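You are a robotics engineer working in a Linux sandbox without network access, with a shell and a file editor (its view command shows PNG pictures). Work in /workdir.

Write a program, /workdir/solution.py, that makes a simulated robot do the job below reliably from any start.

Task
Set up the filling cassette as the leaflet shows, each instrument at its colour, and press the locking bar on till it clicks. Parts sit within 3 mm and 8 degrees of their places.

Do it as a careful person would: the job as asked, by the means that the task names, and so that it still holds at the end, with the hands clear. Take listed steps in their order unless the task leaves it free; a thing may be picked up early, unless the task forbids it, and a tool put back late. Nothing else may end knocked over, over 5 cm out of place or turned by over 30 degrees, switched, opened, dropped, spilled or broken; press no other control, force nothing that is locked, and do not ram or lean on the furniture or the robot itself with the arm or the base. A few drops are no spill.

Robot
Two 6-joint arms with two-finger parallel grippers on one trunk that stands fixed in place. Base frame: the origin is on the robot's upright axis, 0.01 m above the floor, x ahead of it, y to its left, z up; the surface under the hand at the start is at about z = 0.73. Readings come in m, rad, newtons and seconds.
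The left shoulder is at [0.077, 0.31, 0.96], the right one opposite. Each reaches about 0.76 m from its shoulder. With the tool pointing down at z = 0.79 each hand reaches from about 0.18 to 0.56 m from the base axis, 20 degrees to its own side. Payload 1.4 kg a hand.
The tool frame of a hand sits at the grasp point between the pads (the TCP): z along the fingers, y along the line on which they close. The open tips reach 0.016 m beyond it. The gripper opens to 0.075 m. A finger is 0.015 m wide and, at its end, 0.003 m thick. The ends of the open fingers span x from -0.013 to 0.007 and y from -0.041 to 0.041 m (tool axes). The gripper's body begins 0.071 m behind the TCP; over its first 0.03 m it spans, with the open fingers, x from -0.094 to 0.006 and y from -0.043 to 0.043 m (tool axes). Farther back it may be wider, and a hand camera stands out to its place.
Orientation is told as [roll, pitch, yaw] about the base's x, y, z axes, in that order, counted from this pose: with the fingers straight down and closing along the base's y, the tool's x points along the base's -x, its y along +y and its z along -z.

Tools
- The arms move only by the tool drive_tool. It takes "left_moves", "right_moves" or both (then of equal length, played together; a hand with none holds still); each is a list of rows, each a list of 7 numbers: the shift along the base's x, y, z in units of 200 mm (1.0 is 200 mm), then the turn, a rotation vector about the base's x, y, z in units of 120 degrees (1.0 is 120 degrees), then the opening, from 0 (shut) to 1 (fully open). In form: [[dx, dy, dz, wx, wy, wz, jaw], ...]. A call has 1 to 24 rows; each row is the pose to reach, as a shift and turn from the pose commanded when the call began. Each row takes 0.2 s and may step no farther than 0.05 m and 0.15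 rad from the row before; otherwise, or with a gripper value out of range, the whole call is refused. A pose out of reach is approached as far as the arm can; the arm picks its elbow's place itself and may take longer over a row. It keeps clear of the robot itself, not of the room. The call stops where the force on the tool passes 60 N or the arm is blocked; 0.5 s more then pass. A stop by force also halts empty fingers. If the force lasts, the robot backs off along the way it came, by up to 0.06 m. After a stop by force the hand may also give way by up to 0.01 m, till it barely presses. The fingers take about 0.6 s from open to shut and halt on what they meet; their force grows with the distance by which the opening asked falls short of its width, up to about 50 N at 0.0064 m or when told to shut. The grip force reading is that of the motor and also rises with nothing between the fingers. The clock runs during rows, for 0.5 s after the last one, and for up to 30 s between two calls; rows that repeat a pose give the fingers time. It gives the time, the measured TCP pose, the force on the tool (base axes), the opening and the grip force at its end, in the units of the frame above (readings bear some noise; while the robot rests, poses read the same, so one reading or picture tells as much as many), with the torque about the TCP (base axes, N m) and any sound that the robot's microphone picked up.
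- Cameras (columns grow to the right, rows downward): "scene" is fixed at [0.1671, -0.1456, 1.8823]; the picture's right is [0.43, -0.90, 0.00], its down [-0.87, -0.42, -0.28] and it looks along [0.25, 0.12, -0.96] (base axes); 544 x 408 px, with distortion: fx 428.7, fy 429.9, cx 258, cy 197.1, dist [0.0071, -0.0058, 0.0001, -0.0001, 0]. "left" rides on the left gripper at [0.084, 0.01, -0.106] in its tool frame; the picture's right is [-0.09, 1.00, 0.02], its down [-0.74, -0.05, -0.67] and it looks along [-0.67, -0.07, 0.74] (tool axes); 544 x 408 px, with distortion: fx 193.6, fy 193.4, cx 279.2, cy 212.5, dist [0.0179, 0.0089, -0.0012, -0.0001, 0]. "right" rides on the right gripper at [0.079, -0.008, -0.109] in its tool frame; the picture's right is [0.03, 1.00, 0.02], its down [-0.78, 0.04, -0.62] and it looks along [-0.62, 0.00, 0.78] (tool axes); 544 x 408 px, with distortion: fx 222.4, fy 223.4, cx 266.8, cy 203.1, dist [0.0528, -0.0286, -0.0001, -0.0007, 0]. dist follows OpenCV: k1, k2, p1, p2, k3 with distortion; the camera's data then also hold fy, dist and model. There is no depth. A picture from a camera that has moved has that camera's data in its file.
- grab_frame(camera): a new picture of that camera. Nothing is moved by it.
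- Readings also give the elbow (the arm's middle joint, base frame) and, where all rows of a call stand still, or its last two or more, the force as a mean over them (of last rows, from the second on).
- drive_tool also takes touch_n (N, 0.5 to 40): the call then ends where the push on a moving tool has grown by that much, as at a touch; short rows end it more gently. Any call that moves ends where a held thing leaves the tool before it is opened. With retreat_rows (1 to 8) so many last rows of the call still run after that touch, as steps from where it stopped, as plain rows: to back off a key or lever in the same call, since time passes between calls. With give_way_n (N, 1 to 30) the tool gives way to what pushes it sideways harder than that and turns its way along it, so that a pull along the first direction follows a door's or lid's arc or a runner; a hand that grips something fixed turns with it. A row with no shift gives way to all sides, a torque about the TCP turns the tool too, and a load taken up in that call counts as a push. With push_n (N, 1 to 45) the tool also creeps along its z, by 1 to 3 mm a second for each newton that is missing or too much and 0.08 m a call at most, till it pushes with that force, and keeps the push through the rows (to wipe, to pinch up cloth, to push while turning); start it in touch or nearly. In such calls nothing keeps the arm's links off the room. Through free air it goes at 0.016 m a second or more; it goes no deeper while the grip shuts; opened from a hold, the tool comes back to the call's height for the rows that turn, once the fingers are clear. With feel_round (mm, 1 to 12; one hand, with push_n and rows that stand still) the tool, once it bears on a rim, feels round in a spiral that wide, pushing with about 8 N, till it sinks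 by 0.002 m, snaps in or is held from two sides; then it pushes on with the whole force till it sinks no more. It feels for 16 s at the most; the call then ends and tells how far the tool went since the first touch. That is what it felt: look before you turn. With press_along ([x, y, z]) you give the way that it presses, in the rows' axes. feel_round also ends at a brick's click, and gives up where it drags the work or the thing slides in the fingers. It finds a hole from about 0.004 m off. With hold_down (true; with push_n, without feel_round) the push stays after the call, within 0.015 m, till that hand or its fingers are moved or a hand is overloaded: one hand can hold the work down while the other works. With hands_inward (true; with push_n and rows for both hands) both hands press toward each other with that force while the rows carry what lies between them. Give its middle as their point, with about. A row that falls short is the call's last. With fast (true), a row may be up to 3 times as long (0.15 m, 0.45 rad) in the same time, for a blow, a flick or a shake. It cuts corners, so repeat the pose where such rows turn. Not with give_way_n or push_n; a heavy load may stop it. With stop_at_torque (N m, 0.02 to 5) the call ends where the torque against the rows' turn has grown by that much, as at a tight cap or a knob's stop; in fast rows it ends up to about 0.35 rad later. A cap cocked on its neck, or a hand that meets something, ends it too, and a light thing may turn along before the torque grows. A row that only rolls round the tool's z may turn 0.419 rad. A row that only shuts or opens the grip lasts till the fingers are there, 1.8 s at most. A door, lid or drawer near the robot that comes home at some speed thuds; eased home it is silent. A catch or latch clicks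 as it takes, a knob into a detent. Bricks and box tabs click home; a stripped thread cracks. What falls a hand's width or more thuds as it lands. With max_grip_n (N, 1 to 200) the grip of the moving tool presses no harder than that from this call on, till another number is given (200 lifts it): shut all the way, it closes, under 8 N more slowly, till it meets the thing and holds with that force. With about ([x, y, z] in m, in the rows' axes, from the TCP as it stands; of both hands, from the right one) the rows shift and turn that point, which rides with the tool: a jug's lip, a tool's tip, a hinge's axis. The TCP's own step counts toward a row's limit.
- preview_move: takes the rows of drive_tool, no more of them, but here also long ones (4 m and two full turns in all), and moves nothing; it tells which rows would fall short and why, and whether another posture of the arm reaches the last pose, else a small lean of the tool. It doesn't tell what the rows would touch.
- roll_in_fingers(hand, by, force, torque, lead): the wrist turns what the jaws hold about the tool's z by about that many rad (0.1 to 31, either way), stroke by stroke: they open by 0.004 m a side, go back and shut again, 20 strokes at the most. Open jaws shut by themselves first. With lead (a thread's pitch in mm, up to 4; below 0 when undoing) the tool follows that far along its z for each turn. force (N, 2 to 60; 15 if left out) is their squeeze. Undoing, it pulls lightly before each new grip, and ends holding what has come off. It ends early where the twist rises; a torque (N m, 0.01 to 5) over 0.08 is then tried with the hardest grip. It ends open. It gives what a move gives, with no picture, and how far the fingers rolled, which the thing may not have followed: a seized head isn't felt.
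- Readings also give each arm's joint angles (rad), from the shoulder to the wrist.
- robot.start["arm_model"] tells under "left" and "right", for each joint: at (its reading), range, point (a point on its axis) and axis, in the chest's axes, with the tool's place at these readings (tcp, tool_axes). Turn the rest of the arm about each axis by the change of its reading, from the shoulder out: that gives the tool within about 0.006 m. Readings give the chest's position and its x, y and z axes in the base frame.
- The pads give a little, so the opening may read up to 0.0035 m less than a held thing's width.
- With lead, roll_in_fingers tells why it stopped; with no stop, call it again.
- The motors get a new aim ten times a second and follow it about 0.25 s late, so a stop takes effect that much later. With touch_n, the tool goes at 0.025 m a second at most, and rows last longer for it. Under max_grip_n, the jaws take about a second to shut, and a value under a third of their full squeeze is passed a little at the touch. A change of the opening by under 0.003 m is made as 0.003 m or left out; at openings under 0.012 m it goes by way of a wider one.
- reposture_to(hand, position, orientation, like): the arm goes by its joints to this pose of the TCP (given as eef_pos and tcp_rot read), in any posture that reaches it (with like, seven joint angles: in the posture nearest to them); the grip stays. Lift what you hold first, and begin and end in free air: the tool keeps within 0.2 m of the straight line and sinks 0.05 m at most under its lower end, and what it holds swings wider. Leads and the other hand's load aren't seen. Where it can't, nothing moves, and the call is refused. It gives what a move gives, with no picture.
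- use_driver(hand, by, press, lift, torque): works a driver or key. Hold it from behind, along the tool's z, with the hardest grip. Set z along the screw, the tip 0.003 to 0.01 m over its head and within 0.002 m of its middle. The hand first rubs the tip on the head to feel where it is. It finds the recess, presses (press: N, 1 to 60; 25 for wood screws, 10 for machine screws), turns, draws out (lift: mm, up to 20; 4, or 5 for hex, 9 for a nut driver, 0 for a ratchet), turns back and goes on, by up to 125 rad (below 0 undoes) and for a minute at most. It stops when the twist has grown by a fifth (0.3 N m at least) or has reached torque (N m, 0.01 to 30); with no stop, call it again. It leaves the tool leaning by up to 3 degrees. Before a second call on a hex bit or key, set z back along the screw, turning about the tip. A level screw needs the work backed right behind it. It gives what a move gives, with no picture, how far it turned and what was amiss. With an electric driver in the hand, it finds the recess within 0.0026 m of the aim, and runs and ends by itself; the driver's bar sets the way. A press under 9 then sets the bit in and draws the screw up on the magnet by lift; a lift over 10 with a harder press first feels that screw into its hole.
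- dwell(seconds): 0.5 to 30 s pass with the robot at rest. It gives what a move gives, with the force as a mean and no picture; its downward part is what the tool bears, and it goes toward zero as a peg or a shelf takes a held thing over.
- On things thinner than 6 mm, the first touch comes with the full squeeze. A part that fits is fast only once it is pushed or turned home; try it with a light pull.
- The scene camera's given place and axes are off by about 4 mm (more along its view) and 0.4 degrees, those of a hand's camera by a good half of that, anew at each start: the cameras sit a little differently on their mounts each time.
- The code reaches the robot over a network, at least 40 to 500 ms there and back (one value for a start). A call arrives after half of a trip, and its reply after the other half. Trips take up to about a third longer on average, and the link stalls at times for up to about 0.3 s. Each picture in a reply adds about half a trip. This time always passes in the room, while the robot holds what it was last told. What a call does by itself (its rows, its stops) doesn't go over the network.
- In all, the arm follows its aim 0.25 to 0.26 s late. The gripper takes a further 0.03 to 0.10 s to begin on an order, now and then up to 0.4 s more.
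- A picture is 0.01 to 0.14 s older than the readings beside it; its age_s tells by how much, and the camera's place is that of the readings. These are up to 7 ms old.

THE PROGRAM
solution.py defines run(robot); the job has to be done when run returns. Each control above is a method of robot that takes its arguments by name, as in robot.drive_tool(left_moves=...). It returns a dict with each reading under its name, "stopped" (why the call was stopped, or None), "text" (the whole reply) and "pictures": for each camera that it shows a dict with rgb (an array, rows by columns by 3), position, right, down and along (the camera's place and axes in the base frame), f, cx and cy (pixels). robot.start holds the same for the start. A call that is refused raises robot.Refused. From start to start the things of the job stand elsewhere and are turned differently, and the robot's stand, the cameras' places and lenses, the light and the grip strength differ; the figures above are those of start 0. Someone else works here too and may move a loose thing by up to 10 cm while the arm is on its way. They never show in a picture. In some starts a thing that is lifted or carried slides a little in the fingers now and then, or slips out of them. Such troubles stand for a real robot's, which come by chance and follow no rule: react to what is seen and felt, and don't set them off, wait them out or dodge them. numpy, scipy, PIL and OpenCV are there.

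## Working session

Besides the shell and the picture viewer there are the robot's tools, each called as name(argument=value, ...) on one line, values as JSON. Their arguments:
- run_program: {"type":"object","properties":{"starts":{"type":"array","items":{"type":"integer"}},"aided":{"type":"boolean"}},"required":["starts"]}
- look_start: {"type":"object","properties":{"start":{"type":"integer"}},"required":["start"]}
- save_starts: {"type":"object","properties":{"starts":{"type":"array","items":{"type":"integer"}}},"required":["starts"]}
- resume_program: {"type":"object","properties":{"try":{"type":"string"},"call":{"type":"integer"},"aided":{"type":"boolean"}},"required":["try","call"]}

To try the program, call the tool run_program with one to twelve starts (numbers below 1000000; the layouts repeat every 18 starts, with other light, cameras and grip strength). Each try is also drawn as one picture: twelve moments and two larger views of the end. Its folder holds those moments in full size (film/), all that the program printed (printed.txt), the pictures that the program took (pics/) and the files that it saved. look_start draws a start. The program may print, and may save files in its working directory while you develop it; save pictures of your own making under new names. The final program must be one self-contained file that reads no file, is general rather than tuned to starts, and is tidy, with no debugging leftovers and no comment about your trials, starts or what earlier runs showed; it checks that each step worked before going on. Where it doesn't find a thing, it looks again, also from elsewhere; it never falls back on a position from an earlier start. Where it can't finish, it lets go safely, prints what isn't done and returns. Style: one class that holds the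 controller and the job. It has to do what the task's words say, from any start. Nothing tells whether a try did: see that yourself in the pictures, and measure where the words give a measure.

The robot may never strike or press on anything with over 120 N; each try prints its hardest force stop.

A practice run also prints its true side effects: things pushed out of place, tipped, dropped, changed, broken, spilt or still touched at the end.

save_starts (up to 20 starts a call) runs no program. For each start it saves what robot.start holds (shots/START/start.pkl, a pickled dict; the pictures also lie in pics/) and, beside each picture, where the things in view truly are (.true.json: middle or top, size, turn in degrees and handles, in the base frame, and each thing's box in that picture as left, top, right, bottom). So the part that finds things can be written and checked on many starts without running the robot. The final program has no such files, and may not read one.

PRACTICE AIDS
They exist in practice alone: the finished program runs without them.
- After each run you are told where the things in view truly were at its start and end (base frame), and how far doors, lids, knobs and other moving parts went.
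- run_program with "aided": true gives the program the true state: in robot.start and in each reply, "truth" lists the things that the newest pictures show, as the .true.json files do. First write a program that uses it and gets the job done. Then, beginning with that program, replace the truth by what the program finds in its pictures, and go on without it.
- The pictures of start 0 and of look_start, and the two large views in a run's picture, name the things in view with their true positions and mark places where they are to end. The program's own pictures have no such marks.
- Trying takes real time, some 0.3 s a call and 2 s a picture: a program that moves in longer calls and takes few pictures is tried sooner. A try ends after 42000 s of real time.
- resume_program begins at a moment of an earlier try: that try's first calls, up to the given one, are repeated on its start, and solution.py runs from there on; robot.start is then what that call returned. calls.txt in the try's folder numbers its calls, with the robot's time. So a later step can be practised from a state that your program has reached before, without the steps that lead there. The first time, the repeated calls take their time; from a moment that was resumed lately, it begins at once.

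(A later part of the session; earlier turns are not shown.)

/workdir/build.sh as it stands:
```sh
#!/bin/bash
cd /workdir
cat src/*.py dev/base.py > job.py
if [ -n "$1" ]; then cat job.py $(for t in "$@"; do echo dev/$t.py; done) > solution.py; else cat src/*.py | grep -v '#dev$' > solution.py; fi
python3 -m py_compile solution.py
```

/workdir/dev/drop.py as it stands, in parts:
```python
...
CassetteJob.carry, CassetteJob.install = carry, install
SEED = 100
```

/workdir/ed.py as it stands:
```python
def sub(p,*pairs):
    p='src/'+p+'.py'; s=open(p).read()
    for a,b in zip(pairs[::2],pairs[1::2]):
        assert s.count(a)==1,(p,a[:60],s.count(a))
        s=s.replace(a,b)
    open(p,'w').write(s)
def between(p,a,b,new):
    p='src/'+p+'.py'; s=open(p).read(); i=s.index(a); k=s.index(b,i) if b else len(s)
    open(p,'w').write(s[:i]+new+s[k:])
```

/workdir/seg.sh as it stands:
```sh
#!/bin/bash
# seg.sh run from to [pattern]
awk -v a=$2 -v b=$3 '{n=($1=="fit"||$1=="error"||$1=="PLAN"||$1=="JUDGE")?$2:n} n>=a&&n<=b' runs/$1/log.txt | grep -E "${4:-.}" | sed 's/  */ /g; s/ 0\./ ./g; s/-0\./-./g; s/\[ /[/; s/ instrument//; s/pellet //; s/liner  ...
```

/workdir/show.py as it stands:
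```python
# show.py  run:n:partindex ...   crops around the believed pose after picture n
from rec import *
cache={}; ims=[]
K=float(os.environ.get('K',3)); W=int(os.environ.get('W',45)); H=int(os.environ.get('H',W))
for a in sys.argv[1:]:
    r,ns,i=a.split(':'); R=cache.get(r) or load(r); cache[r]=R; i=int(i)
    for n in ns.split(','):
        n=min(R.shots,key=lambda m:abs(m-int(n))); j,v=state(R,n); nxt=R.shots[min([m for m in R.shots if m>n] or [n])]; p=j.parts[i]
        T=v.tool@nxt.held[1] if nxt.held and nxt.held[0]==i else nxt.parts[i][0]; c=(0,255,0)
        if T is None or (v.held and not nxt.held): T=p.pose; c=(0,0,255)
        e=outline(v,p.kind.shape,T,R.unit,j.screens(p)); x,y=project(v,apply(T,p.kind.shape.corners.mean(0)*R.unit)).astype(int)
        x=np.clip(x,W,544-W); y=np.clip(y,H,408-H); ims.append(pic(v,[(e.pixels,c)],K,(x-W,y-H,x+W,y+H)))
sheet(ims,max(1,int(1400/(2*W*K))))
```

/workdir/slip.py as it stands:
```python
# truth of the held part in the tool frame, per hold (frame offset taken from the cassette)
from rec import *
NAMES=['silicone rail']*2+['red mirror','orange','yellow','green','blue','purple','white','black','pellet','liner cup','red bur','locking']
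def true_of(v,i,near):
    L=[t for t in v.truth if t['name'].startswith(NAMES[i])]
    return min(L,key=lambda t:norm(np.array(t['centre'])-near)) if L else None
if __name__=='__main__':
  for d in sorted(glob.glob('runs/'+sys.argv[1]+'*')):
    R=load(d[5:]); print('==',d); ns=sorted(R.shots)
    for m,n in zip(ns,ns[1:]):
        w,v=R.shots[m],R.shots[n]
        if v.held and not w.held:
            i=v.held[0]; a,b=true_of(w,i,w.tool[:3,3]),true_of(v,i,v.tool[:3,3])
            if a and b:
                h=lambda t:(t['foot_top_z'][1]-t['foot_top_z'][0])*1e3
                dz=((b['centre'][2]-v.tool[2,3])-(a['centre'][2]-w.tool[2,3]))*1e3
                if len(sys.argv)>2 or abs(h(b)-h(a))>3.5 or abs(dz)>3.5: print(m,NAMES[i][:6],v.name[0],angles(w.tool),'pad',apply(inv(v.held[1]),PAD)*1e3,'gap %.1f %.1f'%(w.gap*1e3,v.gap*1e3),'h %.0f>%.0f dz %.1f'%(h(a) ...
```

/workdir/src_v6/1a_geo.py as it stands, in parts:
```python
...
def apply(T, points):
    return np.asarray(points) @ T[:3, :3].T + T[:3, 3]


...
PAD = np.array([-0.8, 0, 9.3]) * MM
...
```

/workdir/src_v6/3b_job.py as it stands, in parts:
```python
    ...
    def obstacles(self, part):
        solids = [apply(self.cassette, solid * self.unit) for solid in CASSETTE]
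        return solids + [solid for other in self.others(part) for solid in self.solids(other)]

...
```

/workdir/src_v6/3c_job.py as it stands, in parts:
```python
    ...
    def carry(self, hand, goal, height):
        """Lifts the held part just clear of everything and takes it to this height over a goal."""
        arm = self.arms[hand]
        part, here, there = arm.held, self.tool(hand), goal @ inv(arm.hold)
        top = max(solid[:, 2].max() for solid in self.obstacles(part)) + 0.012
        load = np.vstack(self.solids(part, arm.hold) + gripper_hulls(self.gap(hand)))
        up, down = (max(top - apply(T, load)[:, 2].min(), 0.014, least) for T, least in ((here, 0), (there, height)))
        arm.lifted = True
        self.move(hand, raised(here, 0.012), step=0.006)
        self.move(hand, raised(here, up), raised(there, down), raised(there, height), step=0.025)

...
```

View /workdir/v/a.png

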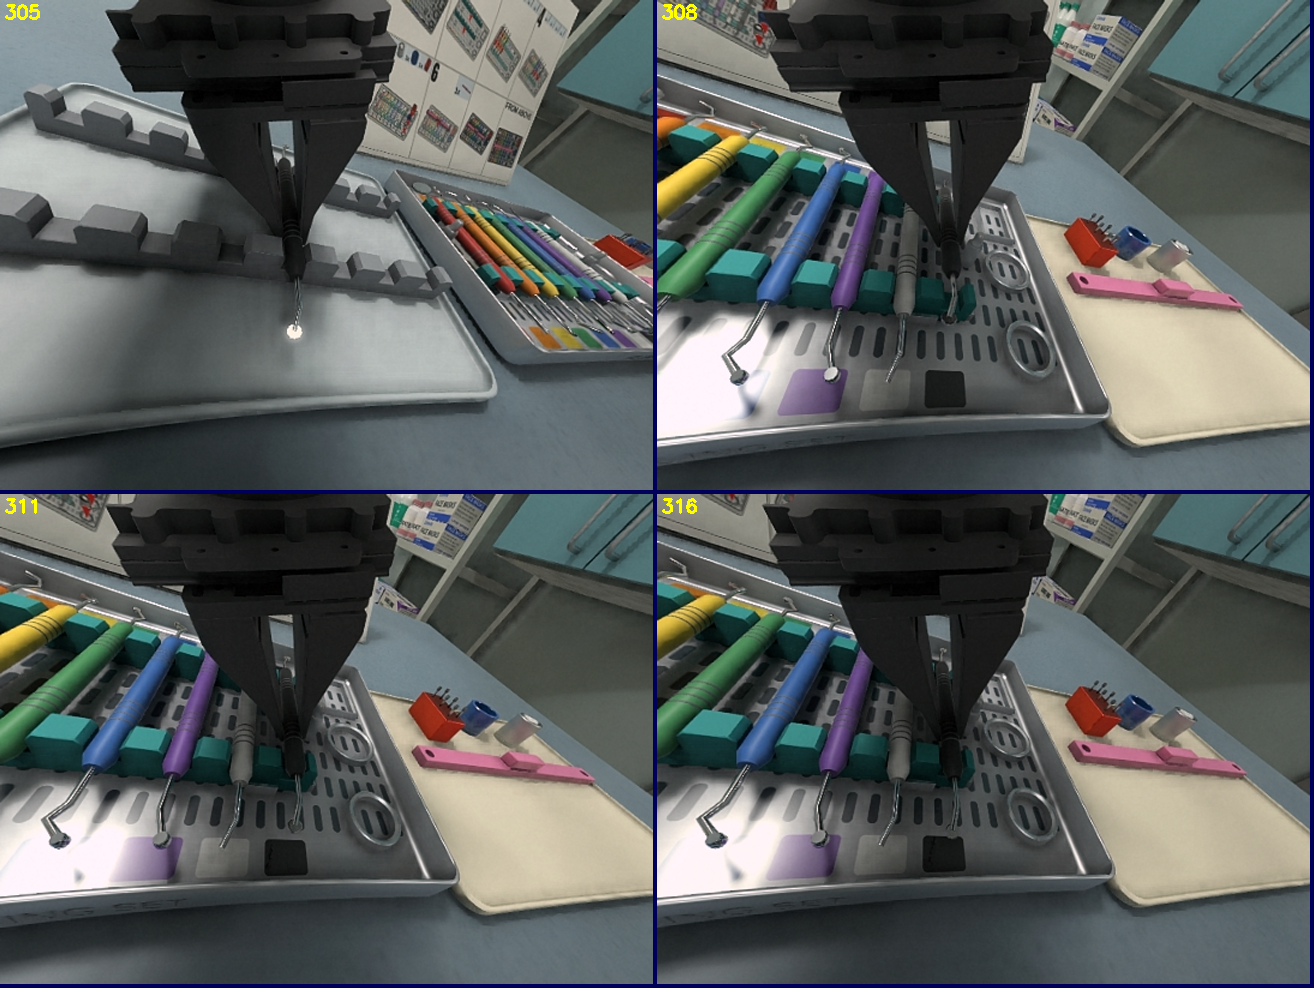

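```bash
cd /workdir && python3 - <<'EOF'
from ed import *
sub('3c_job','''        """Lifts the held part just clear of everything and takes it to this height over a goal."""
''','''        """Takes the held part to this height over a goal, just clear of everything; higher if it may tip."""
''','''        top = max(solid[:, 2].max() for solid in self.obstacles(part)) + 0.012
''','''        lever = norm((apply(part.pose, part.kind.shape.corners.mean(0) * self.unit) - apply(here, PAD))[:2])
        top = max(solid[:, 2].max() for solid in self.obstacles(part)) + np.clip(1.8 * lever, 0.012, 0.04)
''')
EOF
sed -i 's/SEED = 100/SEED = 200/' dev/drop.py; ./build.sh full drop; cat drops.py; ./seg.sh 019_start58 314 335 | cut -c1-130 | grep -v 'fit 32[4-9]' | head -30
```

```text
# each test drop: where the part fell (cassette frame, mm), and how the recovery went
from slip import *
import re
for d in sorted(glob.glob('runs/'+sys.argv[1]+'*')):
    R=load(d[5:]); L=open(d+'/log.txt').read().split('\n'); names=[p.name for p in make_parts()]; ok=[]; print('==',d[5:])
    for i,l in enumerate(L):
        m=re.match(r'DROP (\d+) (.*)',l)
        if not m: continue
        n,name=int(m[1]),m[2]; k=names.index(name); out=''; good=False
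        for l in L[i+2:]:
            w=l.split()
            if not w: continue
            if w[0]=='search': out+='S'
            elif w[0]=='found': out+='f'
            elif w[0]=='PLAN': out+='P' if l.count('[')==1 else 'R'
            elif w[0]=='down': out+='d'
            elif w[0]=='SETBACK': out+='!'+(w[1] if out.count('!')<2 else '')+' '.join(l.replace(name,'').replace('the ','').replace('is ','').split()[2:4])[:9]+' '
            elif w[0]=='JUDGE' and 'True' in l or 'snap' in l: good=True; break
            elif w[0]=='GIVEUP': break
        v=R.shots[min(x for x in R.shots if x>n)]; h=R.calls[n-1][2]; near=np.array(h['left_eef_pos' if 'left_moves' in R.calls[n-1][1] else 'right_eef_pos'])
        t=next((t for x in sorted(R.shots) if x>n and (t:=true_of(R.shots[x],k,near))),None); c=next(c_ for x in sorted(R.shots) if x>n and (c_:=thing(R.shots[x],"filling")))
        where=t and '%s y%d t%d'%((apply(inv(pose(np.r_[c['centre'][:2],c['foot_top_z'][0]])@turn('z',c['yaw'])),t['centre'])/R.unit).round().astype(int),(t['yaw']-c['yaw'])%180,t['tilt'])
        out=re.sub('S{5,}',lambda m:'S%d'%len(m[0]),out)
        if good: ok.append(name[:3]+(' t%d'%t['tilt'] if t['tilt']>40 and not 1<k<10 else '')+'!'*out.count('!'))
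        else: print(' ',n,name[:6],re.sub(' +',' ',where),out[:120])
    print('  ok:',*ok)
 fit 316 white [.6 -.3 . . -. 2.8] sh 1.00 e .71 t .39 f .84 
 fit 316 white [-1.2 -.4 2.1 -1.2 14.3 5.4] sh 1.00 e .73 t .39 f .83 
 JUDGE 316 white True [.6 -.2 . ] .71
PLAN 316 black left yaw -8 pitch 30 roll -11 > yaw -4 pitch 30 roll -11 cost 5.5 [19.3 -.3 1.6] 
 fit 319 black [1.5 -.8 -.4 . .2 .7] sh 1.00 e .54 t .25 f .68 
 fit 319 black [1.3 -.8 -.3 . .3 .6] sh 1.00 e .53 t .25 f .68 
 fit 319 black [1.3 -.8 -.3 .2 1.4 .5] sh 1.00 e .54 t .25 f .68 
 fit 322 black [6.3 -1.5 -4. .1 .7 -7.1] sh .86 e .51 t .14 f .63 
 fit 322 black [4.7 -.9 -2.6 -.1 -.6 -6. ] sh .86 e .52 t .13 f .62 
 fit 322 black [4.3 -1.2 -3.7 3.4 25.8 -13.8] sh .90 e .51 t .15 f .64 
SETBACK 322 the black has moved
 clear [.8 .2 -2.1 .3 3.1 1. ]
 search black [515.3 169.9]
 found 326 black [506. 172.6 761.8] [0. . 1.]
 confirm 328 [0.75, .77, .75, .77]
 found 328 black [506.8 174.3 762.3] [0. . 1.]
PLAN 328 black left yaw -8 pitch 25 roll -22 > yaw -4 pitch 25 roll -23 cost 4.6 [-12.5 -.3 .8] 
 fit 330 black [-.3 -2.6 -.7 -.2 -1.6 3.4] sh 1.00 e .58 t .29 f .66 
 fit 330 black [-.3 -2.6 -.6 -.2 -1.5 3.2] sh 1.00 e .58 t .29 f .66 
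 fit 330 black [-. -2.7 -1. -.8 -5.5 4.5] sh 1.00 e .58 t .29 f .67 
PLAN 330 black left yaw -8 pitch 30 roll -11 > yaw -4 pitch 30 roll -11 cost 6.0 [19.3 -.3 1.6] 
 fit 332 black [1.4 .1 -.5 -. -.3 3.1] sh 1.00 e .55 t .25 f .68 
 fit 332 black [1.4 .1 -.5 -. -.3 3. ] sh 1.00 e .55 t .25 f .68 
 fit 332 black [1.7 . -.7 -.2 -1.7 3.3] sh 1.00 e .55 t .25 f .68 
 fit 335 black [3.3 -.8 -1.5 -.2 -1.1 -4.5] sh .86 e .52 t .13 f .62 
 fit 335 black [3.2 -.8 -1.5 -.2 -1.2 -4.5] sh .86 e .52 t .13 f .62 
 fit 335 black [4.7 -1.2 -2.1 -1.6 -11.3 -2. ] sh .85 e .54 t .13 f .62 
 at grasp [-.2 -.4 -.7 2. -.4 .7]
 gap -1.1 31.8
```

run_program(starts=[24,28,38,25,26,29,31,33], aided=true)

```text
start 24: the program ran to its end; ended at 1858 s after 1311 calls; force stops 0; side effects: none; picture: runs/020_start24/film.png
truly, at the start (base frame, m): filling cassette middle [0.527, -0.026, 0.761], turned -83.0 degrees; silicone rail middle [0.463, -0.393, 0.759], turned 100.0 degrees; silicone rail middle [0.494, -0.381, 0.759], turned 98.0 degrees; red mirror middle [0.5, 0.244, 0.764], turned -92.0 degrees; orange explorer middle [0.504, 0.335, 0.764], turned -92.0 degrees; yellow pocket probe middle [0.498, 0.184, 0.764], turned -92.0 degrees; green excavator middle [0.506, 0.395, 0.764], turned -92.0 degrees; blue plugger middle [0.503, 0.305, 0.764], turned -92.0 degrees; purple burnisher middle [0.505, 0.364, 0.764], turned 88.0 degrees; white liner applicator middle [0.499, 0.214, 0.764], turned 88.0 degrees; black composite paddle middle [0.501, 0.274, 0.764], turned -92.0 degrees; red bur stand middle [0.582, -0.289, 0.768], turned 151.0 degrees; liner cup middle [0.591, -0.36, 0.763], turned -59.0 degrees; pellet holder middle [0.616, -0.434, 0.767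], turned 88.0 degrees; locking bar middle [0.54, -0.353, 0.759], turned 103.0 degrees; cream fittings tray middle [0.525, -0.366, 0.748], turned -73.0 degrees
truly, at the end (base frame, m): filling cassette middle [0.528, -0.031, 0.761], turned -83.0 degrees; silicone rail middle [0.484, -0.011, 0.759], turned 97.0 degrees; silicone rail middle [0.567, 0.0, 0.759], turned 97.0 degrees; red mirror middle [0.511, 0.089, 0.764], turned -83.0 degrees; orange explorer middle [0.515, 0.062, 0.764], turned -83.0 degrees; yellow pocket probe middle [0.521, 0.035, 0.764], turned -83.0 degrees; green excavator middle [0.523, 0.008, 0.764], turned -83.0 degrees; blue plugger middle [0.522, 0.049, 0.774], turned -86.0 degrees; purple burnisher middle [0.529, -0.046, 0.764], turned -83.0 degrees; white liner applicator middle [0.533, -0.073, 0.764], turned -83.0 degrees; black composite paddle middle [0.536, -0.099, 0.764], turned -82.0 degrees; red bur stand middle [0.601, -0.144, 0.768], turned 97.0 degrees; liner cup middle [0.541, -0.152, 0.763], turned 53.0 degrees; pellet holder middle [0.482, -0.159, 0.767], turned 74.0 degrees; locking bar middle [0.532, -0.284, 0.769], turned 105.0 degrees; cream fittings tray middle [0.525, -0.366, 0.748], turned -73.0 degrees
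The cassette is set up, and the locking bar has clicked.
real 2326 s, 1311 calls, 429 pictures, not seated: ['blue instrument', 'locking bar']

start 28: the program ran to its end; ended at 3985 s after 2250 calls; force stops 0; side effects: none; picture: runs/020_start28/film.png
truly, at the start (base frame, m): filling cassette middle [0.506, -0.07, 0.756], turned 155.0 degrees; silicone rail middle [0.428, -0.379, 0.754], turned 80.0 degrees; silicone rail middle [0.468, -0.395, 0.754], turned 83.0 degrees; red mirror middle [0.517, 0.193, 0.759], turned -87.0 degrees; orange explorer middle [0.512, 0.28, 0.759], turned -87.0 degrees; yellow pocket probe middle [0.521, 0.135, 0.759], turned -87.0 degrees; green excavator middle [0.509, 0.338, 0.759], turned -87.0 degrees; blue plugger middle [0.514, 0.251, 0.759], turned -87.0 degrees; purple burnisher middle [0.52, 0.164, 0.759], turned -87.0 degrees; white liner applicator middle [0.511, 0.308, 0.759], turned -87.0 degrees; black composite paddle middle [0.516, 0.221, 0.759], turned -87.0 degrees; red bur stand middle [0.571, -0.355, 0.763], turned -131.0 degrees; liner cup middle [0.569, -0.42, 0.758], turned 60.0 degrees; pellet holder middle [0.563, -0.521, 0.762], turned 31.0 degrees; locking bar middle [0.511, -0.407, 0.754], turned 87.0 degrees; cream fittings tray middle [0.495, -0.406, 0.744], turned -93.0 degrees
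truly, at the end (base frame, m): filling cassette middle [0.469, -0.042, 0.756], turned 155.0 degrees; silicone rail middle [0.574, -0.161, 0.769], turned 157.0 degrees; silicone rail middle [0.477, -0.228, 0.751], turned 137.0 degrees; red mirror middle [0.515, 0.193, 0.759], turned -87.0 degrees; orange explorer middle [0.511, 0.28, 0.759], turned -88.0 degrees; yellow pocket probe middle [0.52, -0.067, 0.753], turned -35.0 degrees; green excavator middle [0.501, -0.059, 0.749], turned 155.0 degrees; blue plugger middle [0.483, -0.05, 0.749], turned 154.0 degrees; purple burnisher middle [0.472, -0.046, 0.749], turned -26.0 degrees; white liner applicator middle [0.431, -0.027, 0.749], turned -25.0 degrees; black composite paddle middle [0.404, -0.016, 0.749], turned -23.0 degrees; red bur stand middle [0.34, -0.043, 0.763], turned 155.0 degrees; liner cup middle [0.452, -0.163, 0.753], turned 15.0 degrees; pellet holder middle [0.389, 0.061, 0.762], turned 178.0 degrees; locking bar middle [0.49, -0.052, 0.775], turned 155.0 degrees; cream fittings tray middle [0.495, -0.406, 0.744], turned -93.0 degrees
The cassette is set up, and the locking bar has clicked.
real 4297 s, 2250 calls, 790 pictures, not seated: ['rail', 'rail', 'red instrument', 'orange instrument', 'yellow instrument', 'green instrument', 'blue instrument', 'purple instrument', 'white instrument', 'black instrument', 'liner cup']

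start 38: the program ran to its end; ended at 1302 s after 678 calls; force stops 0; side effects: none; picture: runs/020_start38/film.png
truly, at the start (base frame, m): filling cassette middle [0.469, 0.002, 0.753], turned -81.0 degrees; silicone rail middle [0.466, -0.325, 0.752], turned 108.0 degrees; silicone rail middle [0.507, -0.329, 0.752], turned 116.0 degrees; red mirror middle [0.457, 0.268, 0.756], turned -103.0 degrees; orange explorer middle [0.475, 0.347, 0.756], turned -103.0 degrees; yellow pocket probe middle [0.446, 0.216, 0.756], turned -103.0 degrees; green excavator middle [0.487, 0.399, 0.756], turned -103.0 degrees; blue plugger middle [0.469, 0.32, 0.756], turned -103.0 degrees; purple burnisher middle [0.452, 0.242, 0.756], turned -103.0 degrees; white liner applicator middle [0.481, 0.372, 0.756], turned -103.0 degrees; black composite paddle middle [0.463, 0.293, 0.756], turned -103.0 degrees; red bur stand middle [0.563, -0.217, 0.761], turned -148.0 degrees; liner cup middle [0.566, -0.284, 0.756], turned 128.0 degrees; pellet holder middle [0.605, -0.368, 0.759], turned -99.0 degrees; locking bar middle [0.535, -0.305, 0.752], turned 111.0 degrees; cream fittings tray middle [0.52, -0.311, 0.742], turned -69.0 degrees
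truly, at the end (base frame, m): filling cassette middle [0.469, 0.002, 0.753], turned -81.0 degrees; silicone rail middle [0.429, 0.019, 0.752], turned 100.0 degrees; silicone rail middle [0.502, 0.031, 0.752], turned 100.0 degrees; red mirror middle [0.45, 0.108, 0.756], turned -81.0 degrees; orange explorer middle [0.455, 0.084, 0.756], turned -81.0 degrees; yellow pocket probe middle [0.458, 0.06, 0.756], turned -81.0 degrees; green excavator middle [0.463, 0.037, 0.756], turned -80.0 degrees; blue plugger middle [0.467, 0.013, 0.756], turned -80.0 degrees; purple burnisher middle [0.47, -0.011, 0.756], turned -81.0 degrees; white liner applicator middle [0.474, -0.035, 0.756], turned -81.0 degrees; black composite paddle middle [0.48, -0.058, 0.756], turned -81.0 degrees; red bur stand middle [0.537, -0.096, 0.76], turned -81.0 degrees; liner cup middle [0.484, -0.105, 0.755], turned -159.0 degrees; pellet holder middle [0.432, -0.113, 0.759], turned 15.0 degrees; locking bar middle [0.465, 0.024, 0.771], turned 99.0 degrees; grey drying tray middle [0.466, 0.307, 0.749], turned -103.0 degrees
The cassette is set up, and the locking bar has clicked.
real 1358 s, 678 calls, 219 pictures, not seated: []

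start 25: the program ran to its end; ended at 1243 s after 745 calls; force stops 0; side effects: none; picture: runs/020_start25/film.png
truly, at the start (base frame, m): filling cassette middle [0.358, 0.003, 0.761], turned -87.0 degrees; silicone rail middle [0.311, -0.283, 0.759], turned 91.0 degrees; silicone rail middle [0.355, -0.279, 0.759], turned 87.0 degrees; red mirror middle [0.393, 0.281, 0.764], turned -85.0 degrees; orange explorer middle [0.396, 0.253, 0.764], turned -85.0 degrees; yellow pocket probe middle [0.398, 0.225, 0.764], turned -85.0 degrees; green excavator middle [0.381, 0.421, 0.764], turned -85.0 degrees; blue plugger middle [0.388, 0.338, 0.764], turned -85.0 degrees; purple burnisher middle [0.386, 0.366, 0.764], turned -85.0 degrees; white liner applicator middle [0.383, 0.393, 0.764], turned -85.0 degrees; black composite paddle middle [0.391, 0.309, 0.764], turned -85.0 degrees; red bur stand middle [0.456, -0.222, 0.768], turned 116.0 degrees; liner cup middle [0.442, -0.269, 0.763], turned 9.0 degrees; pellet holder middle [0.446, -0.388, 0.767], turned -39.0 degrees; locking bar middle [0.382, -0.286, 0.759], turned -94.0 degrees; grey drying tray middle [0.389, 0.323, 0.757], turned -85.0 degrees
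truly, at the end (base frame, m): filling cassette middle [0.358, 0.002, 0.761], turned -87.0 degrees; silicone rail middle [0.318, 0.023, 0.76], turned 93.0 degrees; silicone rail middle [0.396, 0.027, 0.76], turned 93.0 degrees; red mirror middle [0.352, 0.114, 0.764], turned -87.0 degrees; orange explorer middle [0.353, 0.089, 0.764], turned -87.0 degrees; yellow pocket probe middle [0.393, 0.178, 0.749], turned 93.0 degrees; green excavator middle [0.356, 0.038, 0.764], turned -87.0 degrees; blue plugger middle [0.358, 0.013, 0.764], turned 93.0 degrees; purple burnisher middle [0.358, -0.013, 0.764], turned -87.0 degrees; white liner applicator middle [0.359, -0.038, 0.764], turned -87.0 degrees; black composite paddle middle [0.362, -0.063, 0.764], turned 93.0 degrees; red bur stand middle [0.417, -0.109, 0.768], turned -87.0 degrees; liner cup middle [0.36, -0.113, 0.764], turned 131.0 degrees; pellet holder middle [0.305, -0.115, 0.767], turned 51.0 degrees; locking bar middle [0.357, 0.025, 0.78], turned -87.0 degrees; cream fittings tray middle [0.385, -0.3, 0.749], turned -91.0 degrees
The cassette is set up, and the locking bar has clicked.
real 1359 s, 745 calls, 217 pictures, not seated: ['yellow instrument']

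start 26: the program ran to its end; ended at 1078 s after 604 calls; force stops 0; side effects: none; picture: runs/020_start26/film.png
truly, at the start (base frame, m): filling cassette middle [0.441, -0.083, 0.749], turned -84.0 degrees; silicone rail middle [0.374, -0.419, 0.747], turned -94.0 degrees; silicone rail middle [0.437, -0.398, 0.747], turned 82.0 degrees; red mirror middle [0.397, 0.192, 0.753], turned -79.0 degrees; orange explorer middle [0.38, 0.281, 0.753], turned -79.0 degrees; yellow pocket probe middle [0.41, 0.131, 0.753], turned -79.0 degrees; green excavator middle [0.368, 0.342, 0.753], turned -79.0 degrees; blue plugger middle [0.386, 0.251, 0.753], turned -79.0 degrees; purple burnisher middle [0.404, 0.162, 0.753], turned -79.0 degrees; white liner applicator middle [0.374, 0.311, 0.753], turned -79.0 degrees; black composite paddle middle [0.392, 0.221, 0.753], turned -79.0 degrees; red bur stand middle [0.53, -0.35, 0.757], turned 116.0 degrees; liner cup middle [0.519, -0.409, 0.751], turned -52.0 degrees; pellet holder middle [0.531, -0.476, 0.755], turned -56.0 degrees; locking bar middle [0.471, -0.411, 0.747], turned 84.0 degrees; grey drying tray middle [0.389, 0.236, 0.744], turned -79.0 degrees
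truly, at the end (base frame, m): filling cassette middle [0.441, -0.083, 0.749], turned -84.0 degrees; silicone rail middle [0.396, -0.062, 0.748], turned -84.0 degrees; silicone rail middle [0.48, -0.053, 0.748], turned 96.0 degrees; red mirror middle [0.427, 0.038, 0.753], turned -84.0 degrees; orange explorer middle [0.431, 0.01, 0.753], turned -84.0 degrees; yellow pocket probe middle [0.433, -0.016, 0.753], turned -84.0 degrees; green excavator middle [0.436, -0.044, 0.753], turned -84.0 degrees; blue plugger middle [0.439, -0.072, 0.753], turned -84.0 degrees; purple burnisher middle [0.442, -0.099, 0.753], turned 96.0 degrees; white liner applicator middle [0.446, -0.126, 0.753], turned -84.0 degrees; black composite paddle middle [0.449, -0.154, 0.753], turned -84.0 degrees; red bur stand middle [0.568, -0.25, 0.743], turned 21.0 degrees; liner cup middle [0.451, -0.206, 0.752], turned -174.0 degrees; pellet holder middle [0.391, -0.213, 0.756], turned 116.0 degrees; locking bar middle [0.438, -0.058, 0.769], turned 96.0 degrees; cream fittings tray middle [0.454, -0.409, 0.736], turned -96.0 degrees
The cassette is set up, and the locking bar has clicked.
real 1146 s, 604 calls, 193 pictures, not seated: ['bur stand']

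start 29: the program ran to its end; ended at 2908 s after 1752 calls; force stops 0; side effects: none; picture: runs/020_start29/film.png
truly, at the start (base frame, m): filling cassette middle [0.479, -0.121, 0.749], turned 178.0 degrees; silicone rail middle [0.424, -0.468, 0.748], turned 92.0 degrees; silicone rail middle [0.478, -0.438, 0.748], turned 90.0 degrees; red mirror middle [0.495, 0.144, 0.752], turned -76.0 degrees; orange explorer middle [0.475, 0.226, 0.752], turned -76.0 degrees; yellow pocket probe middle [0.51, 0.09, 0.752], turned -76.0 degrees; green excavator middle [0.462, 0.28, 0.752], turned -76.0 degrees; blue plugger middle [0.482, 0.199, 0.752], turned -76.0 degrees; purple burnisher middle [0.503, 0.117, 0.752], turned -76.0 degrees; white liner applicator middle [0.469, 0.252, 0.752], turned -76.0 degrees; black composite paddle middle [0.489, 0.171, 0.752], turned -76.0 degrees; red bur stand middle [0.556, -0.377, 0.757], turned -91.0 degrees; liner cup middle [0.572, -0.449, 0.752], turned 16.0 degrees; pellet holder middle [0.552, -0.531, 0.755], turned 173.0 degrees; locking bar middle [0.51, -0.464, 0.748], turned 89.0 degrees; cream fittings tray middle [0.498, -0.454, 0.738], turned -94.0 degrees
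truly, at the end (base frame, m): filling cassette middle [0.479, -0.121, 0.749], turned 178.0 degrees; silicone rail middle [0.487, -0.187, 0.744], turned 174.0 degrees; silicone rail middle [0.501, -0.161, 0.748], turned 178.0 degrees; red mirror middle [0.592, -0.121, 0.748], turned 174.0 degrees; orange explorer middle [0.564, -0.124, 0.748], turned 178.0 degrees; yellow pocket probe middle [0.54, -0.122, 0.748], turned -4.0 degrees; green excavator middle [0.517, -0.124, 0.748], turned 174.0 degrees; blue plugger middle [0.491, -0.123, 0.748], turned 175.0 degrees; purple burnisher middle [0.466, -0.121, 0.748], turned 174.0 degrees; white liner applicator middle [0.442, -0.119, 0.748], turned 174.0 degrees; black composite paddle middle [0.415, -0.119, 0.748], turned -4.0 degrees; red bur stand middle [0.365, -0.169, 0.756], turned 178.0 degrees; liner cup middle [0.367, -0.113, 0.752], turned 69.0 degrees; pellet holder middle [0.37, -0.059, 0.755], turned 9.0 degrees; locking bar middle [0.503, -0.122, 0.768], turned 178.0 degrees; cream fittings tray middle [0.498, -0.454, 0.738], turned -94.0 degrees
The cassette is set up, and the locking bar has clicked.
real 3211 s, 1752 calls, 577 pictures, not seated: ['rail', 'red instrument', 'orange instrument', 'yellow instrument', 'blue instrument', 'black instrument']

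start 31: the program ran to its end; ended at 3140 s after 2092 calls; force stops 0; side effects: none; picture: runs/020_start31/film.png
truly, at the start (base frame, m): filling cassette middle [0.456, -0.171, 0.75], turned -96.0 degrees; silicone rail middle [0.369, -0.463, 0.748], turned 81.0 degrees; silicone rail middle [0.42, -0.495, 0.748], turned 93.0 degrees; red mirror middle [0.459, 0.107, 0.753], turned -89.0 degrees; orange explorer middle [0.457, 0.195, 0.753], turned -89.0 degrees; yellow pocket probe middle [0.461, 0.049, 0.753], turned -89.0 degrees; green excavator middle [0.456, 0.253, 0.753], turned -89.0 degrees; blue plugger middle [0.458, 0.166, 0.753], turned -89.0 degrees; purple burnisher middle [0.46, 0.078, 0.753], turned -89.0 degrees; white liner applicator middle [0.456, 0.224, 0.753], turned -89.0 degrees; black composite paddle middle [0.459, 0.136, 0.753], turned -89.0 degrees; red bur stand middle [0.503, -0.401, 0.757], turned 92.0 degrees; liner cup middle [0.533, -0.474, 0.752], turned -78.0 degrees; pellet holder middle [0.51, -0.536, 0.756], turned -170.0 degrees; locking bar middle [0.469, -0.476, 0.748], turned 97.0 degrees; cream fittings tray middle [0.442, -0.482, 0.738], turned -89.0 degrees
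truly, at the end (base frame, m): filling cassette middle [0.456, -0.171, 0.75], turned -96.0 degrees; silicone rail middle [0.418, -0.143, 0.748], turned 84.0 degrees; silicone rail middle [0.421, -0.495, 0.744], turned 93.0 degrees; red mirror middle [0.466, -0.055, 0.749], turned -95.0 degrees; orange explorer middle [0.471, -0.085, 0.749], turned -101.0 degrees; yellow pocket probe middle [0.466, -0.109, 0.749], turned 86.0 degrees; green excavator middle [0.46, -0.134, 0.749], turned -98.0 degrees; blue plugger middle [0.456, -0.16, 0.749], turned -97.0 degrees; purple burnisher middle [0.456, -0.186, 0.749], turned -97.0 degrees; white liner applicator middle [0.446, -0.212, 0.749], turned 77.0 degrees; black composite paddle middle [0.45, -0.24, 0.749], turned 80.0 degrees; red bur stand middle [0.499, -0.295, 0.757], turned -96.0 degrees; liner cup middle [0.441, -0.288, 0.752], turned -135.0 degrees; pellet holder middle [0.383, -0.283, 0.756], turned -67.0 degrees; locking bar middle [0.476, -0.352, 0.759], turned 89.0 degrees; cream fittings tray middle [0.442, -0.482, 0.738], turned -89.0 degrees
The cassette is set up, and the locking bar has clicked.
real 3356 s, 2092 calls, 678 pictures, not seated: ['rail', 'orange instrument', 'yellow instrument', 'white instrument', 'black instrument', 'locking bar']

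start 33: the program ran to its end; ended at 972 s after 541 calls; force stops 0; side effects: none; picture: runs/020_start33/film.png
truly, at the start (base frame, m): filling cassette middle [0.448, -0.131, 0.76], turned -98.0 degrees; silicone rail middle [0.361, -0.411, 0.759], turned 86.0 degrees; silicone rail middle [0.396, -0.449, 0.759], turned 90.0 degrees; red mirror middle [0.481, 0.109, 0.763], turned -96.0 degrees; orange explorer middle [0.491, 0.194, 0.763], turned -96.0 degrees; yellow pocket probe middle [0.475, 0.052, 0.763], turned -96.0 degrees; green excavator middle [0.497, 0.251, 0.763], turned -96.0 degrees; blue plugger middle [0.488, 0.166, 0.763], turned -96.0 degrees; purple burnisher middle [0.478, 0.081, 0.763], turned -96.0 degrees; white liner applicator middle [0.494, 0.222, 0.763], turned -96.0 degrees; black composite paddle middle [0.484, 0.137, 0.763], turned -96.0 degrees; red bur stand middle [0.517, -0.388, 0.768], turned -65.0 degrees; liner cup middle [0.516, -0.45, 0.763], turned -172.0 degrees; pellet holder middle [0.499, -0.487, 0.766], turned -65.0 degrees; locking bar middle [0.449, -0.424, 0.759], turned 79.0 degrees; cream fittings tray middle [0.431, -0.438, 0.748], turned -100.0 degrees
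truly, at the end (base frame, m): filling cassette middle [0.451, -0.127, 0.76], turned -98.0 degrees; silicone rail middle [0.415, -0.098, 0.758], turned 82.0 degrees; silicone rail middle [0.494, -0.109, 0.758], turned 82.0 degrees; red mirror middle [0.466, -0.015, 0.763], turned -98.0 degrees; orange explorer middle [0.463, -0.04, 0.763], turned -98.0 degrees; yellow pocket probe middle [0.46, -0.066, 0.763], turned -98.0 degrees; green excavator middle [0.455, -0.091, 0.763], turned -98.0 degrees; blue plugger middle [0.452, -0.116, 0.763], turned -98.0 degrees; purple burnisher middle [0.448, -0.142, 0.763], turned -98.0 degrees; white liner applicator middle [0.446, -0.167, 0.763], turned -98.0 degrees; black composite paddle middle [0.441, -0.192, 0.763], turned -97.0 degrees; red bur stand middle [0.489, -0.249, 0.767], turned 82.0 degrees; liner cup middle [0.432, -0.241, 0.762], turned 47.0 degrees; pellet holder middle [0.377, -0.234, 0.766], turned -12.0 degrees; locking bar middle [0.454, -0.104, 0.779], turned 82.0 degrees; cream fittings tray middle [0.431, -0.438, 0.748], turned -100.0 degrees
The cassette is set up, and the locking bar has clicked.
real 1000 s, 541 calls, 169 pictures, not seated: []
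```

```bash
cd /workdir; OMP_NUM_THREADS=1 python3 drops.py 020 | cut -c1-200
```

```text
== 020_start24
  250 blue i [-76 1 31] y177 t45 Sff!254no grip Sff!258no grip Sff!no grip Sff!no grip Sff!no grip Sff!no grip 
  800 lockin [244 -20 26] y9 t5 SffPdddddd!879does not SffPdddddd!963does not SffPdddddd!does not SffPdddddd!does not SffPdddddd!does not SffPdddddd!doe
  ok: rai rai pur! whi bla pel lin bur
== 020_start25
  190 yellow [-191 45 5] y1 t15 SfP!207fingers m SfP!224fingers m SfP!fingers m SfP!fingers m SfP!fingers m SfP!fingers m 
  ok: rai ora blu pur bla!! pel lin bur t90 loc
== 020_start26
  504 bur st [170 103 11] y105 t90 Sff!508no grip SffR!514no grip Sff!no grip Sff!no grip Sff!no grip SffR!no grip 
  ok: yel pur!! whi pel lin t90 loc
== 020_start28
  59 rail [-89 162 13] y162 t90 Sff!63no grip Sff!67no grip Sff!no grip Sff!no grip Sff!no grip Sff!no grip 
  96 rail [-75 15 23] y167 t91 SfSSSff!106no grip Sff!110no grip Sff!no grip Sff!no grip Sff!no grip Sff!no grip 
  1474 white  [ 108 -298 28] y95 t37 SffPdPdPd!1553no grip SfffPdPdPdPdPdPdPd
  2072 liner  [ -8 113 23] y104 t57 SfffPRP!2082could not SffPRP!2092not where SffP!no grip SffPRP!could not SffPRP!could not SffPRP!could not 
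  ok: pel t90 bur loc
== 020_start29
  82 rail [-24 40 17] y0 t0 Sff!86no grip SffR!93no grip SffR!no grip SffR!no grip SffR!no grip SffR!no grip 
  135 red in [ 0 -152 8] y73 t12 SfRdPdPPP!196could not Sf!198no grip SffPPP!could not Sff!no grip SffPPP!cassette  !a pose 
  ok: whi pel!!!! lin bur t90 loc
== 020_start31
  59 rail [132 39 29] y1 t90 SffRdRdRdRdRdRdRdRdRdRdRd
  621 yellow [-103 -1 25] y164 t159 SffP!627no grip SffPdPdPdPPdPdPdPdPPPdPdPd
  1329 black  [-266 -29 29] y164 t108 SffPdPdPdPdPdPdPdPdPdPdPPPd
  2065 lockin [176 38 27] y5 t122 Sff!2069no grip Sff!2073no grip Sff!no grip Sff!no grip Sff!no grip Sff!no grip 
  ok: pel lin t78 bur
== 020_start33
  ok: ora pur whi pel lin t64 bur loc
== 020_start38
  ok: rai red! yel! bla pel t90! lin bur loc
```

```bash
cd /workdir && K=1.5 W=150 H=110 OMP_NUM_THREADS=1 python3 show.py 020_start24:254:6 020_start25:199:4 020_start26:508:12 020_start28:63:0 020_start28:106:1 020_start29:86:1 020_start31:63:0 020_start31:100:0 020_start31:130:0; ./seg.sh 020_start31 59 135 | grep -v ' fit \|cassette' | cut -c1-140
```

```text
 found 61 rail [486.8 -301.9 750.1] [-.1 .2 1. ]
 confirm 63 [0.63, .96, 1.32, 1.45]
 found 63 rail [479.2 -300.6 759.4] [-.1 1. -. ]
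PLAN 63 rail right yaw -5 pitch 5 roll -7 > yaw 4 pitch 7 roll -0 cost 2.1 [-. 3. 19.1] [421.4 -491.4 743.6]
 at grasp [.8 .1 -.3 -.8 3.3 -.6]
 gap -1.3 23.5
 error 76 [-.6 23.6 -.2 .1 -6.5 -10.4]
 error 78 [-.4 12.2 .1 4.7 -2.6 -2.8]
 error 80 [-.1 .1 -.3 4.8 -1.2 -3.8]
 down .4 .4 [-1.5, .5, 3.4]
 clear [.9 .3 -2.8 -.1 2.2 . ]
PLAN 83 rail right yaw 4 pitch 0 roll -0 > yaw 4 pitch 0 roll -0 cost 2.2 [. 2.4 19.2] [ 421.3 -491.1 743.6]
 at grasp [-.5 . .5 1.6 -.8 1.4]
 gap -1.3 24.2
 error 95 [.5 23.3 1.1 -14.8 .8 6.8]
 error 97 [.6 10.8 -. 4.2 1.7 2.5]
 error 99 [-.1 -.3 .3 -1.3 2.1 -2.5]
 down .5 .5 [-4.6, 1.9, 3.2]
 clear [-.2 1.1 -1.8 .1 .1 2. ]
PLAN 102 rail right yaw 4 pitch 5 roll -0 > yaw 4 pitch 5 roll -0 cost 2.2 [. 3. 19.2] [ 421.3 -491.1 743.6]
 at grasp [.7 .1 .3 -2.8 -1. -.1]
 gap -1.3 23.7
 error 114 [.6 24.9 1.5 -7.7 6.2 2.4]
 error 116 [-.1 11. .1 .6 2.2 2.3]
 error 118 [-.3 .5 .9 -1.9 2.4 -3. ]
 down 1.2 .7 [-.3, -.6, 1.7]
 clear [.4 -.2 -1.5 .1 .1 . ]
PLAN 121 rail right yaw 4 pitch 10 roll -0 > yaw 4 pitch 10 roll -0 cost 2.2 [-. 3.6 19.2] [421.3 -491.1 743.6]
 at grasp [.4 -.2 .9 -2.1 -2.8 1.6]
 gap -1.3 23.2
 error 133 [-.3 25.4 .1 -7.7 4.5 3. ]
 error 135 [.8 11.6 .9 -2. 1.6 1.9]
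```

View /workdir/v/a.png

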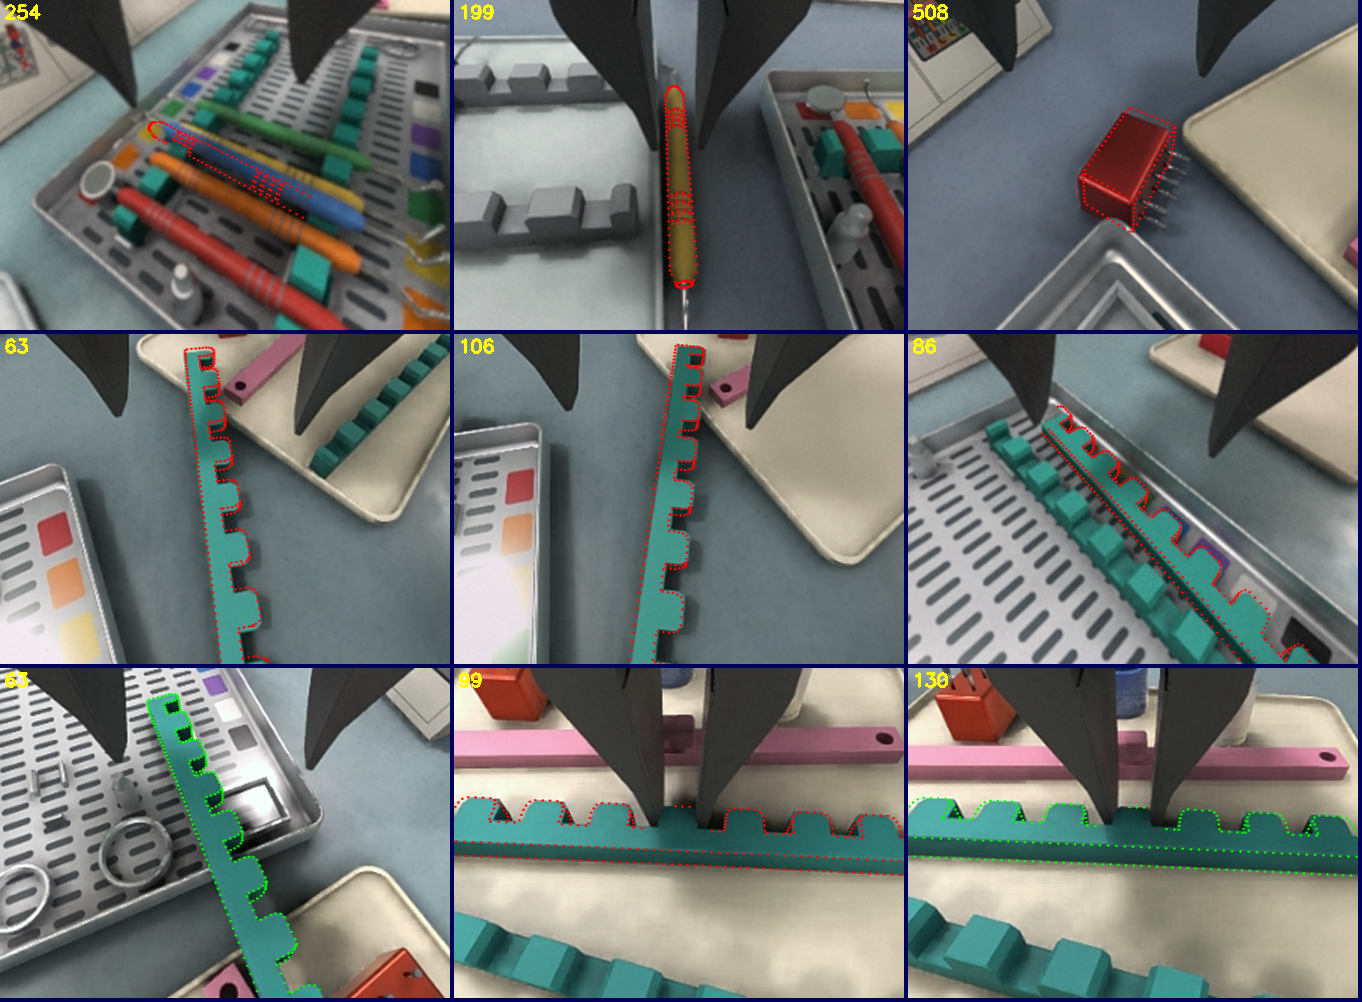

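```bash
cd /workdir && cat g3.py; OMP_NUM_THREADS=1 python3 g3.py 020_start24:254:6 020_start26:508:12 020_start28:63:0 020_start29:86:1 020_start31:85:0 2>&1 | cut -c1-170
```

```text
# why is there no final move?  run:n:part
from rec import *
for a in sys.argv[1:]:
    r,n,i=a.split(':'); R=load(r); n=min(m for m in R.shots if m>=int(n)); j,v=state(R,n); p=j.parts[int(i)]
    if p.pose is None:
        m=max(x for x in R.shots if x<n); j,v=state(R,m); p=j.parts[int(i)]; t=[t for t in v.truth if p.name.split()[0] in t['name']][0]; j.adopt(v,p,j.detect(v,p,np.array(t["centre"][:2]),True))
    T=p.pose; tools,widths,costs=grips(p.kind,T,j.unit); seats=j.seat(p)@np.array(p.turns)
    f=lambda x:int(np.isfinite(x).sum()); reach=np.min([reach_cost(h,T@tools) for h in HANDS],0)+lean_cost(T@tools)+costs; cr=crowding(j.room(p,T),T@tools,widths+2*PLAY)
    m=j.best_move(p,T,seats)
    print(a,(inv(j.cassette)@T)[:3,3]/j.unit,T[2,:3],'grips',f(costs),'reach',f(reach),'room',f(cr+costs),'both',f(reach+cr),'final',m and round(m.cost,1),'foot %.1f'%((j.foot(p,T)-j.table)*1e3))
    if p.kind is RAIL: print([(inv(j.cassette)@q.pose)[:3,3]/j.unit for q in j.parts[:2]])
    j.vacated=[(HANDLE if 1<i<10 else RAIL if i<2 else HOLDER,T) for i,T in enumerate(R.vacated[:11])]; m=j.plan(p,0); print('  plan',m and (m.hand,angles(p.pose@m.grip),angles(m.goal@m.grip),m.width,m.opening,m.cost))
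020_start24:254:6 [-75.7  12.1  16.6] [0. 0. 1.] grips 1600 reach 360 room 0 both 0 final None foot 19.3
  plan None
020_start26:508:12 [166.5 118.6   8.6] [ 1. -0. -0.] grips 64 reach 18 room 0 both 0 final None foot -0.5
  plan None
020_start28:63:0 [-46.  146.2   6.5] [0.1 1.  0. ] grips 13 reach 0 room 13 both 0 final None foot -0.5
[array([-46. , 146.2,   6.5]), array([-61.5, 315.2,   0.5])]
  plan None
020_start29:86:1 [-36.8  59.1   6.1] [0. 1. 0.] grips 12 reach 9 room 0 both 0 final None foot 5.0
[array([-23.9,  40.1,   0. ]), array([-36.8,  59.1,   6.1])]
  plan None
020_start31:85:0 [323.  -10.4   6.4] [-0.  1. -0.] grips 14 reach 10 room 12 both 10 final None foot 6.3
[array([323. , -10.4,   6.4]), array([295.6, -54. ,   0.8])]
  plan ('right', 'yaw 4 pitch 5 roll -0', 'yaw 4 pitch 5 roll -0', np.float64(0.015187769745124596), np.float64(0.021587769745124597), np.float64(2.1004776525116906))
```

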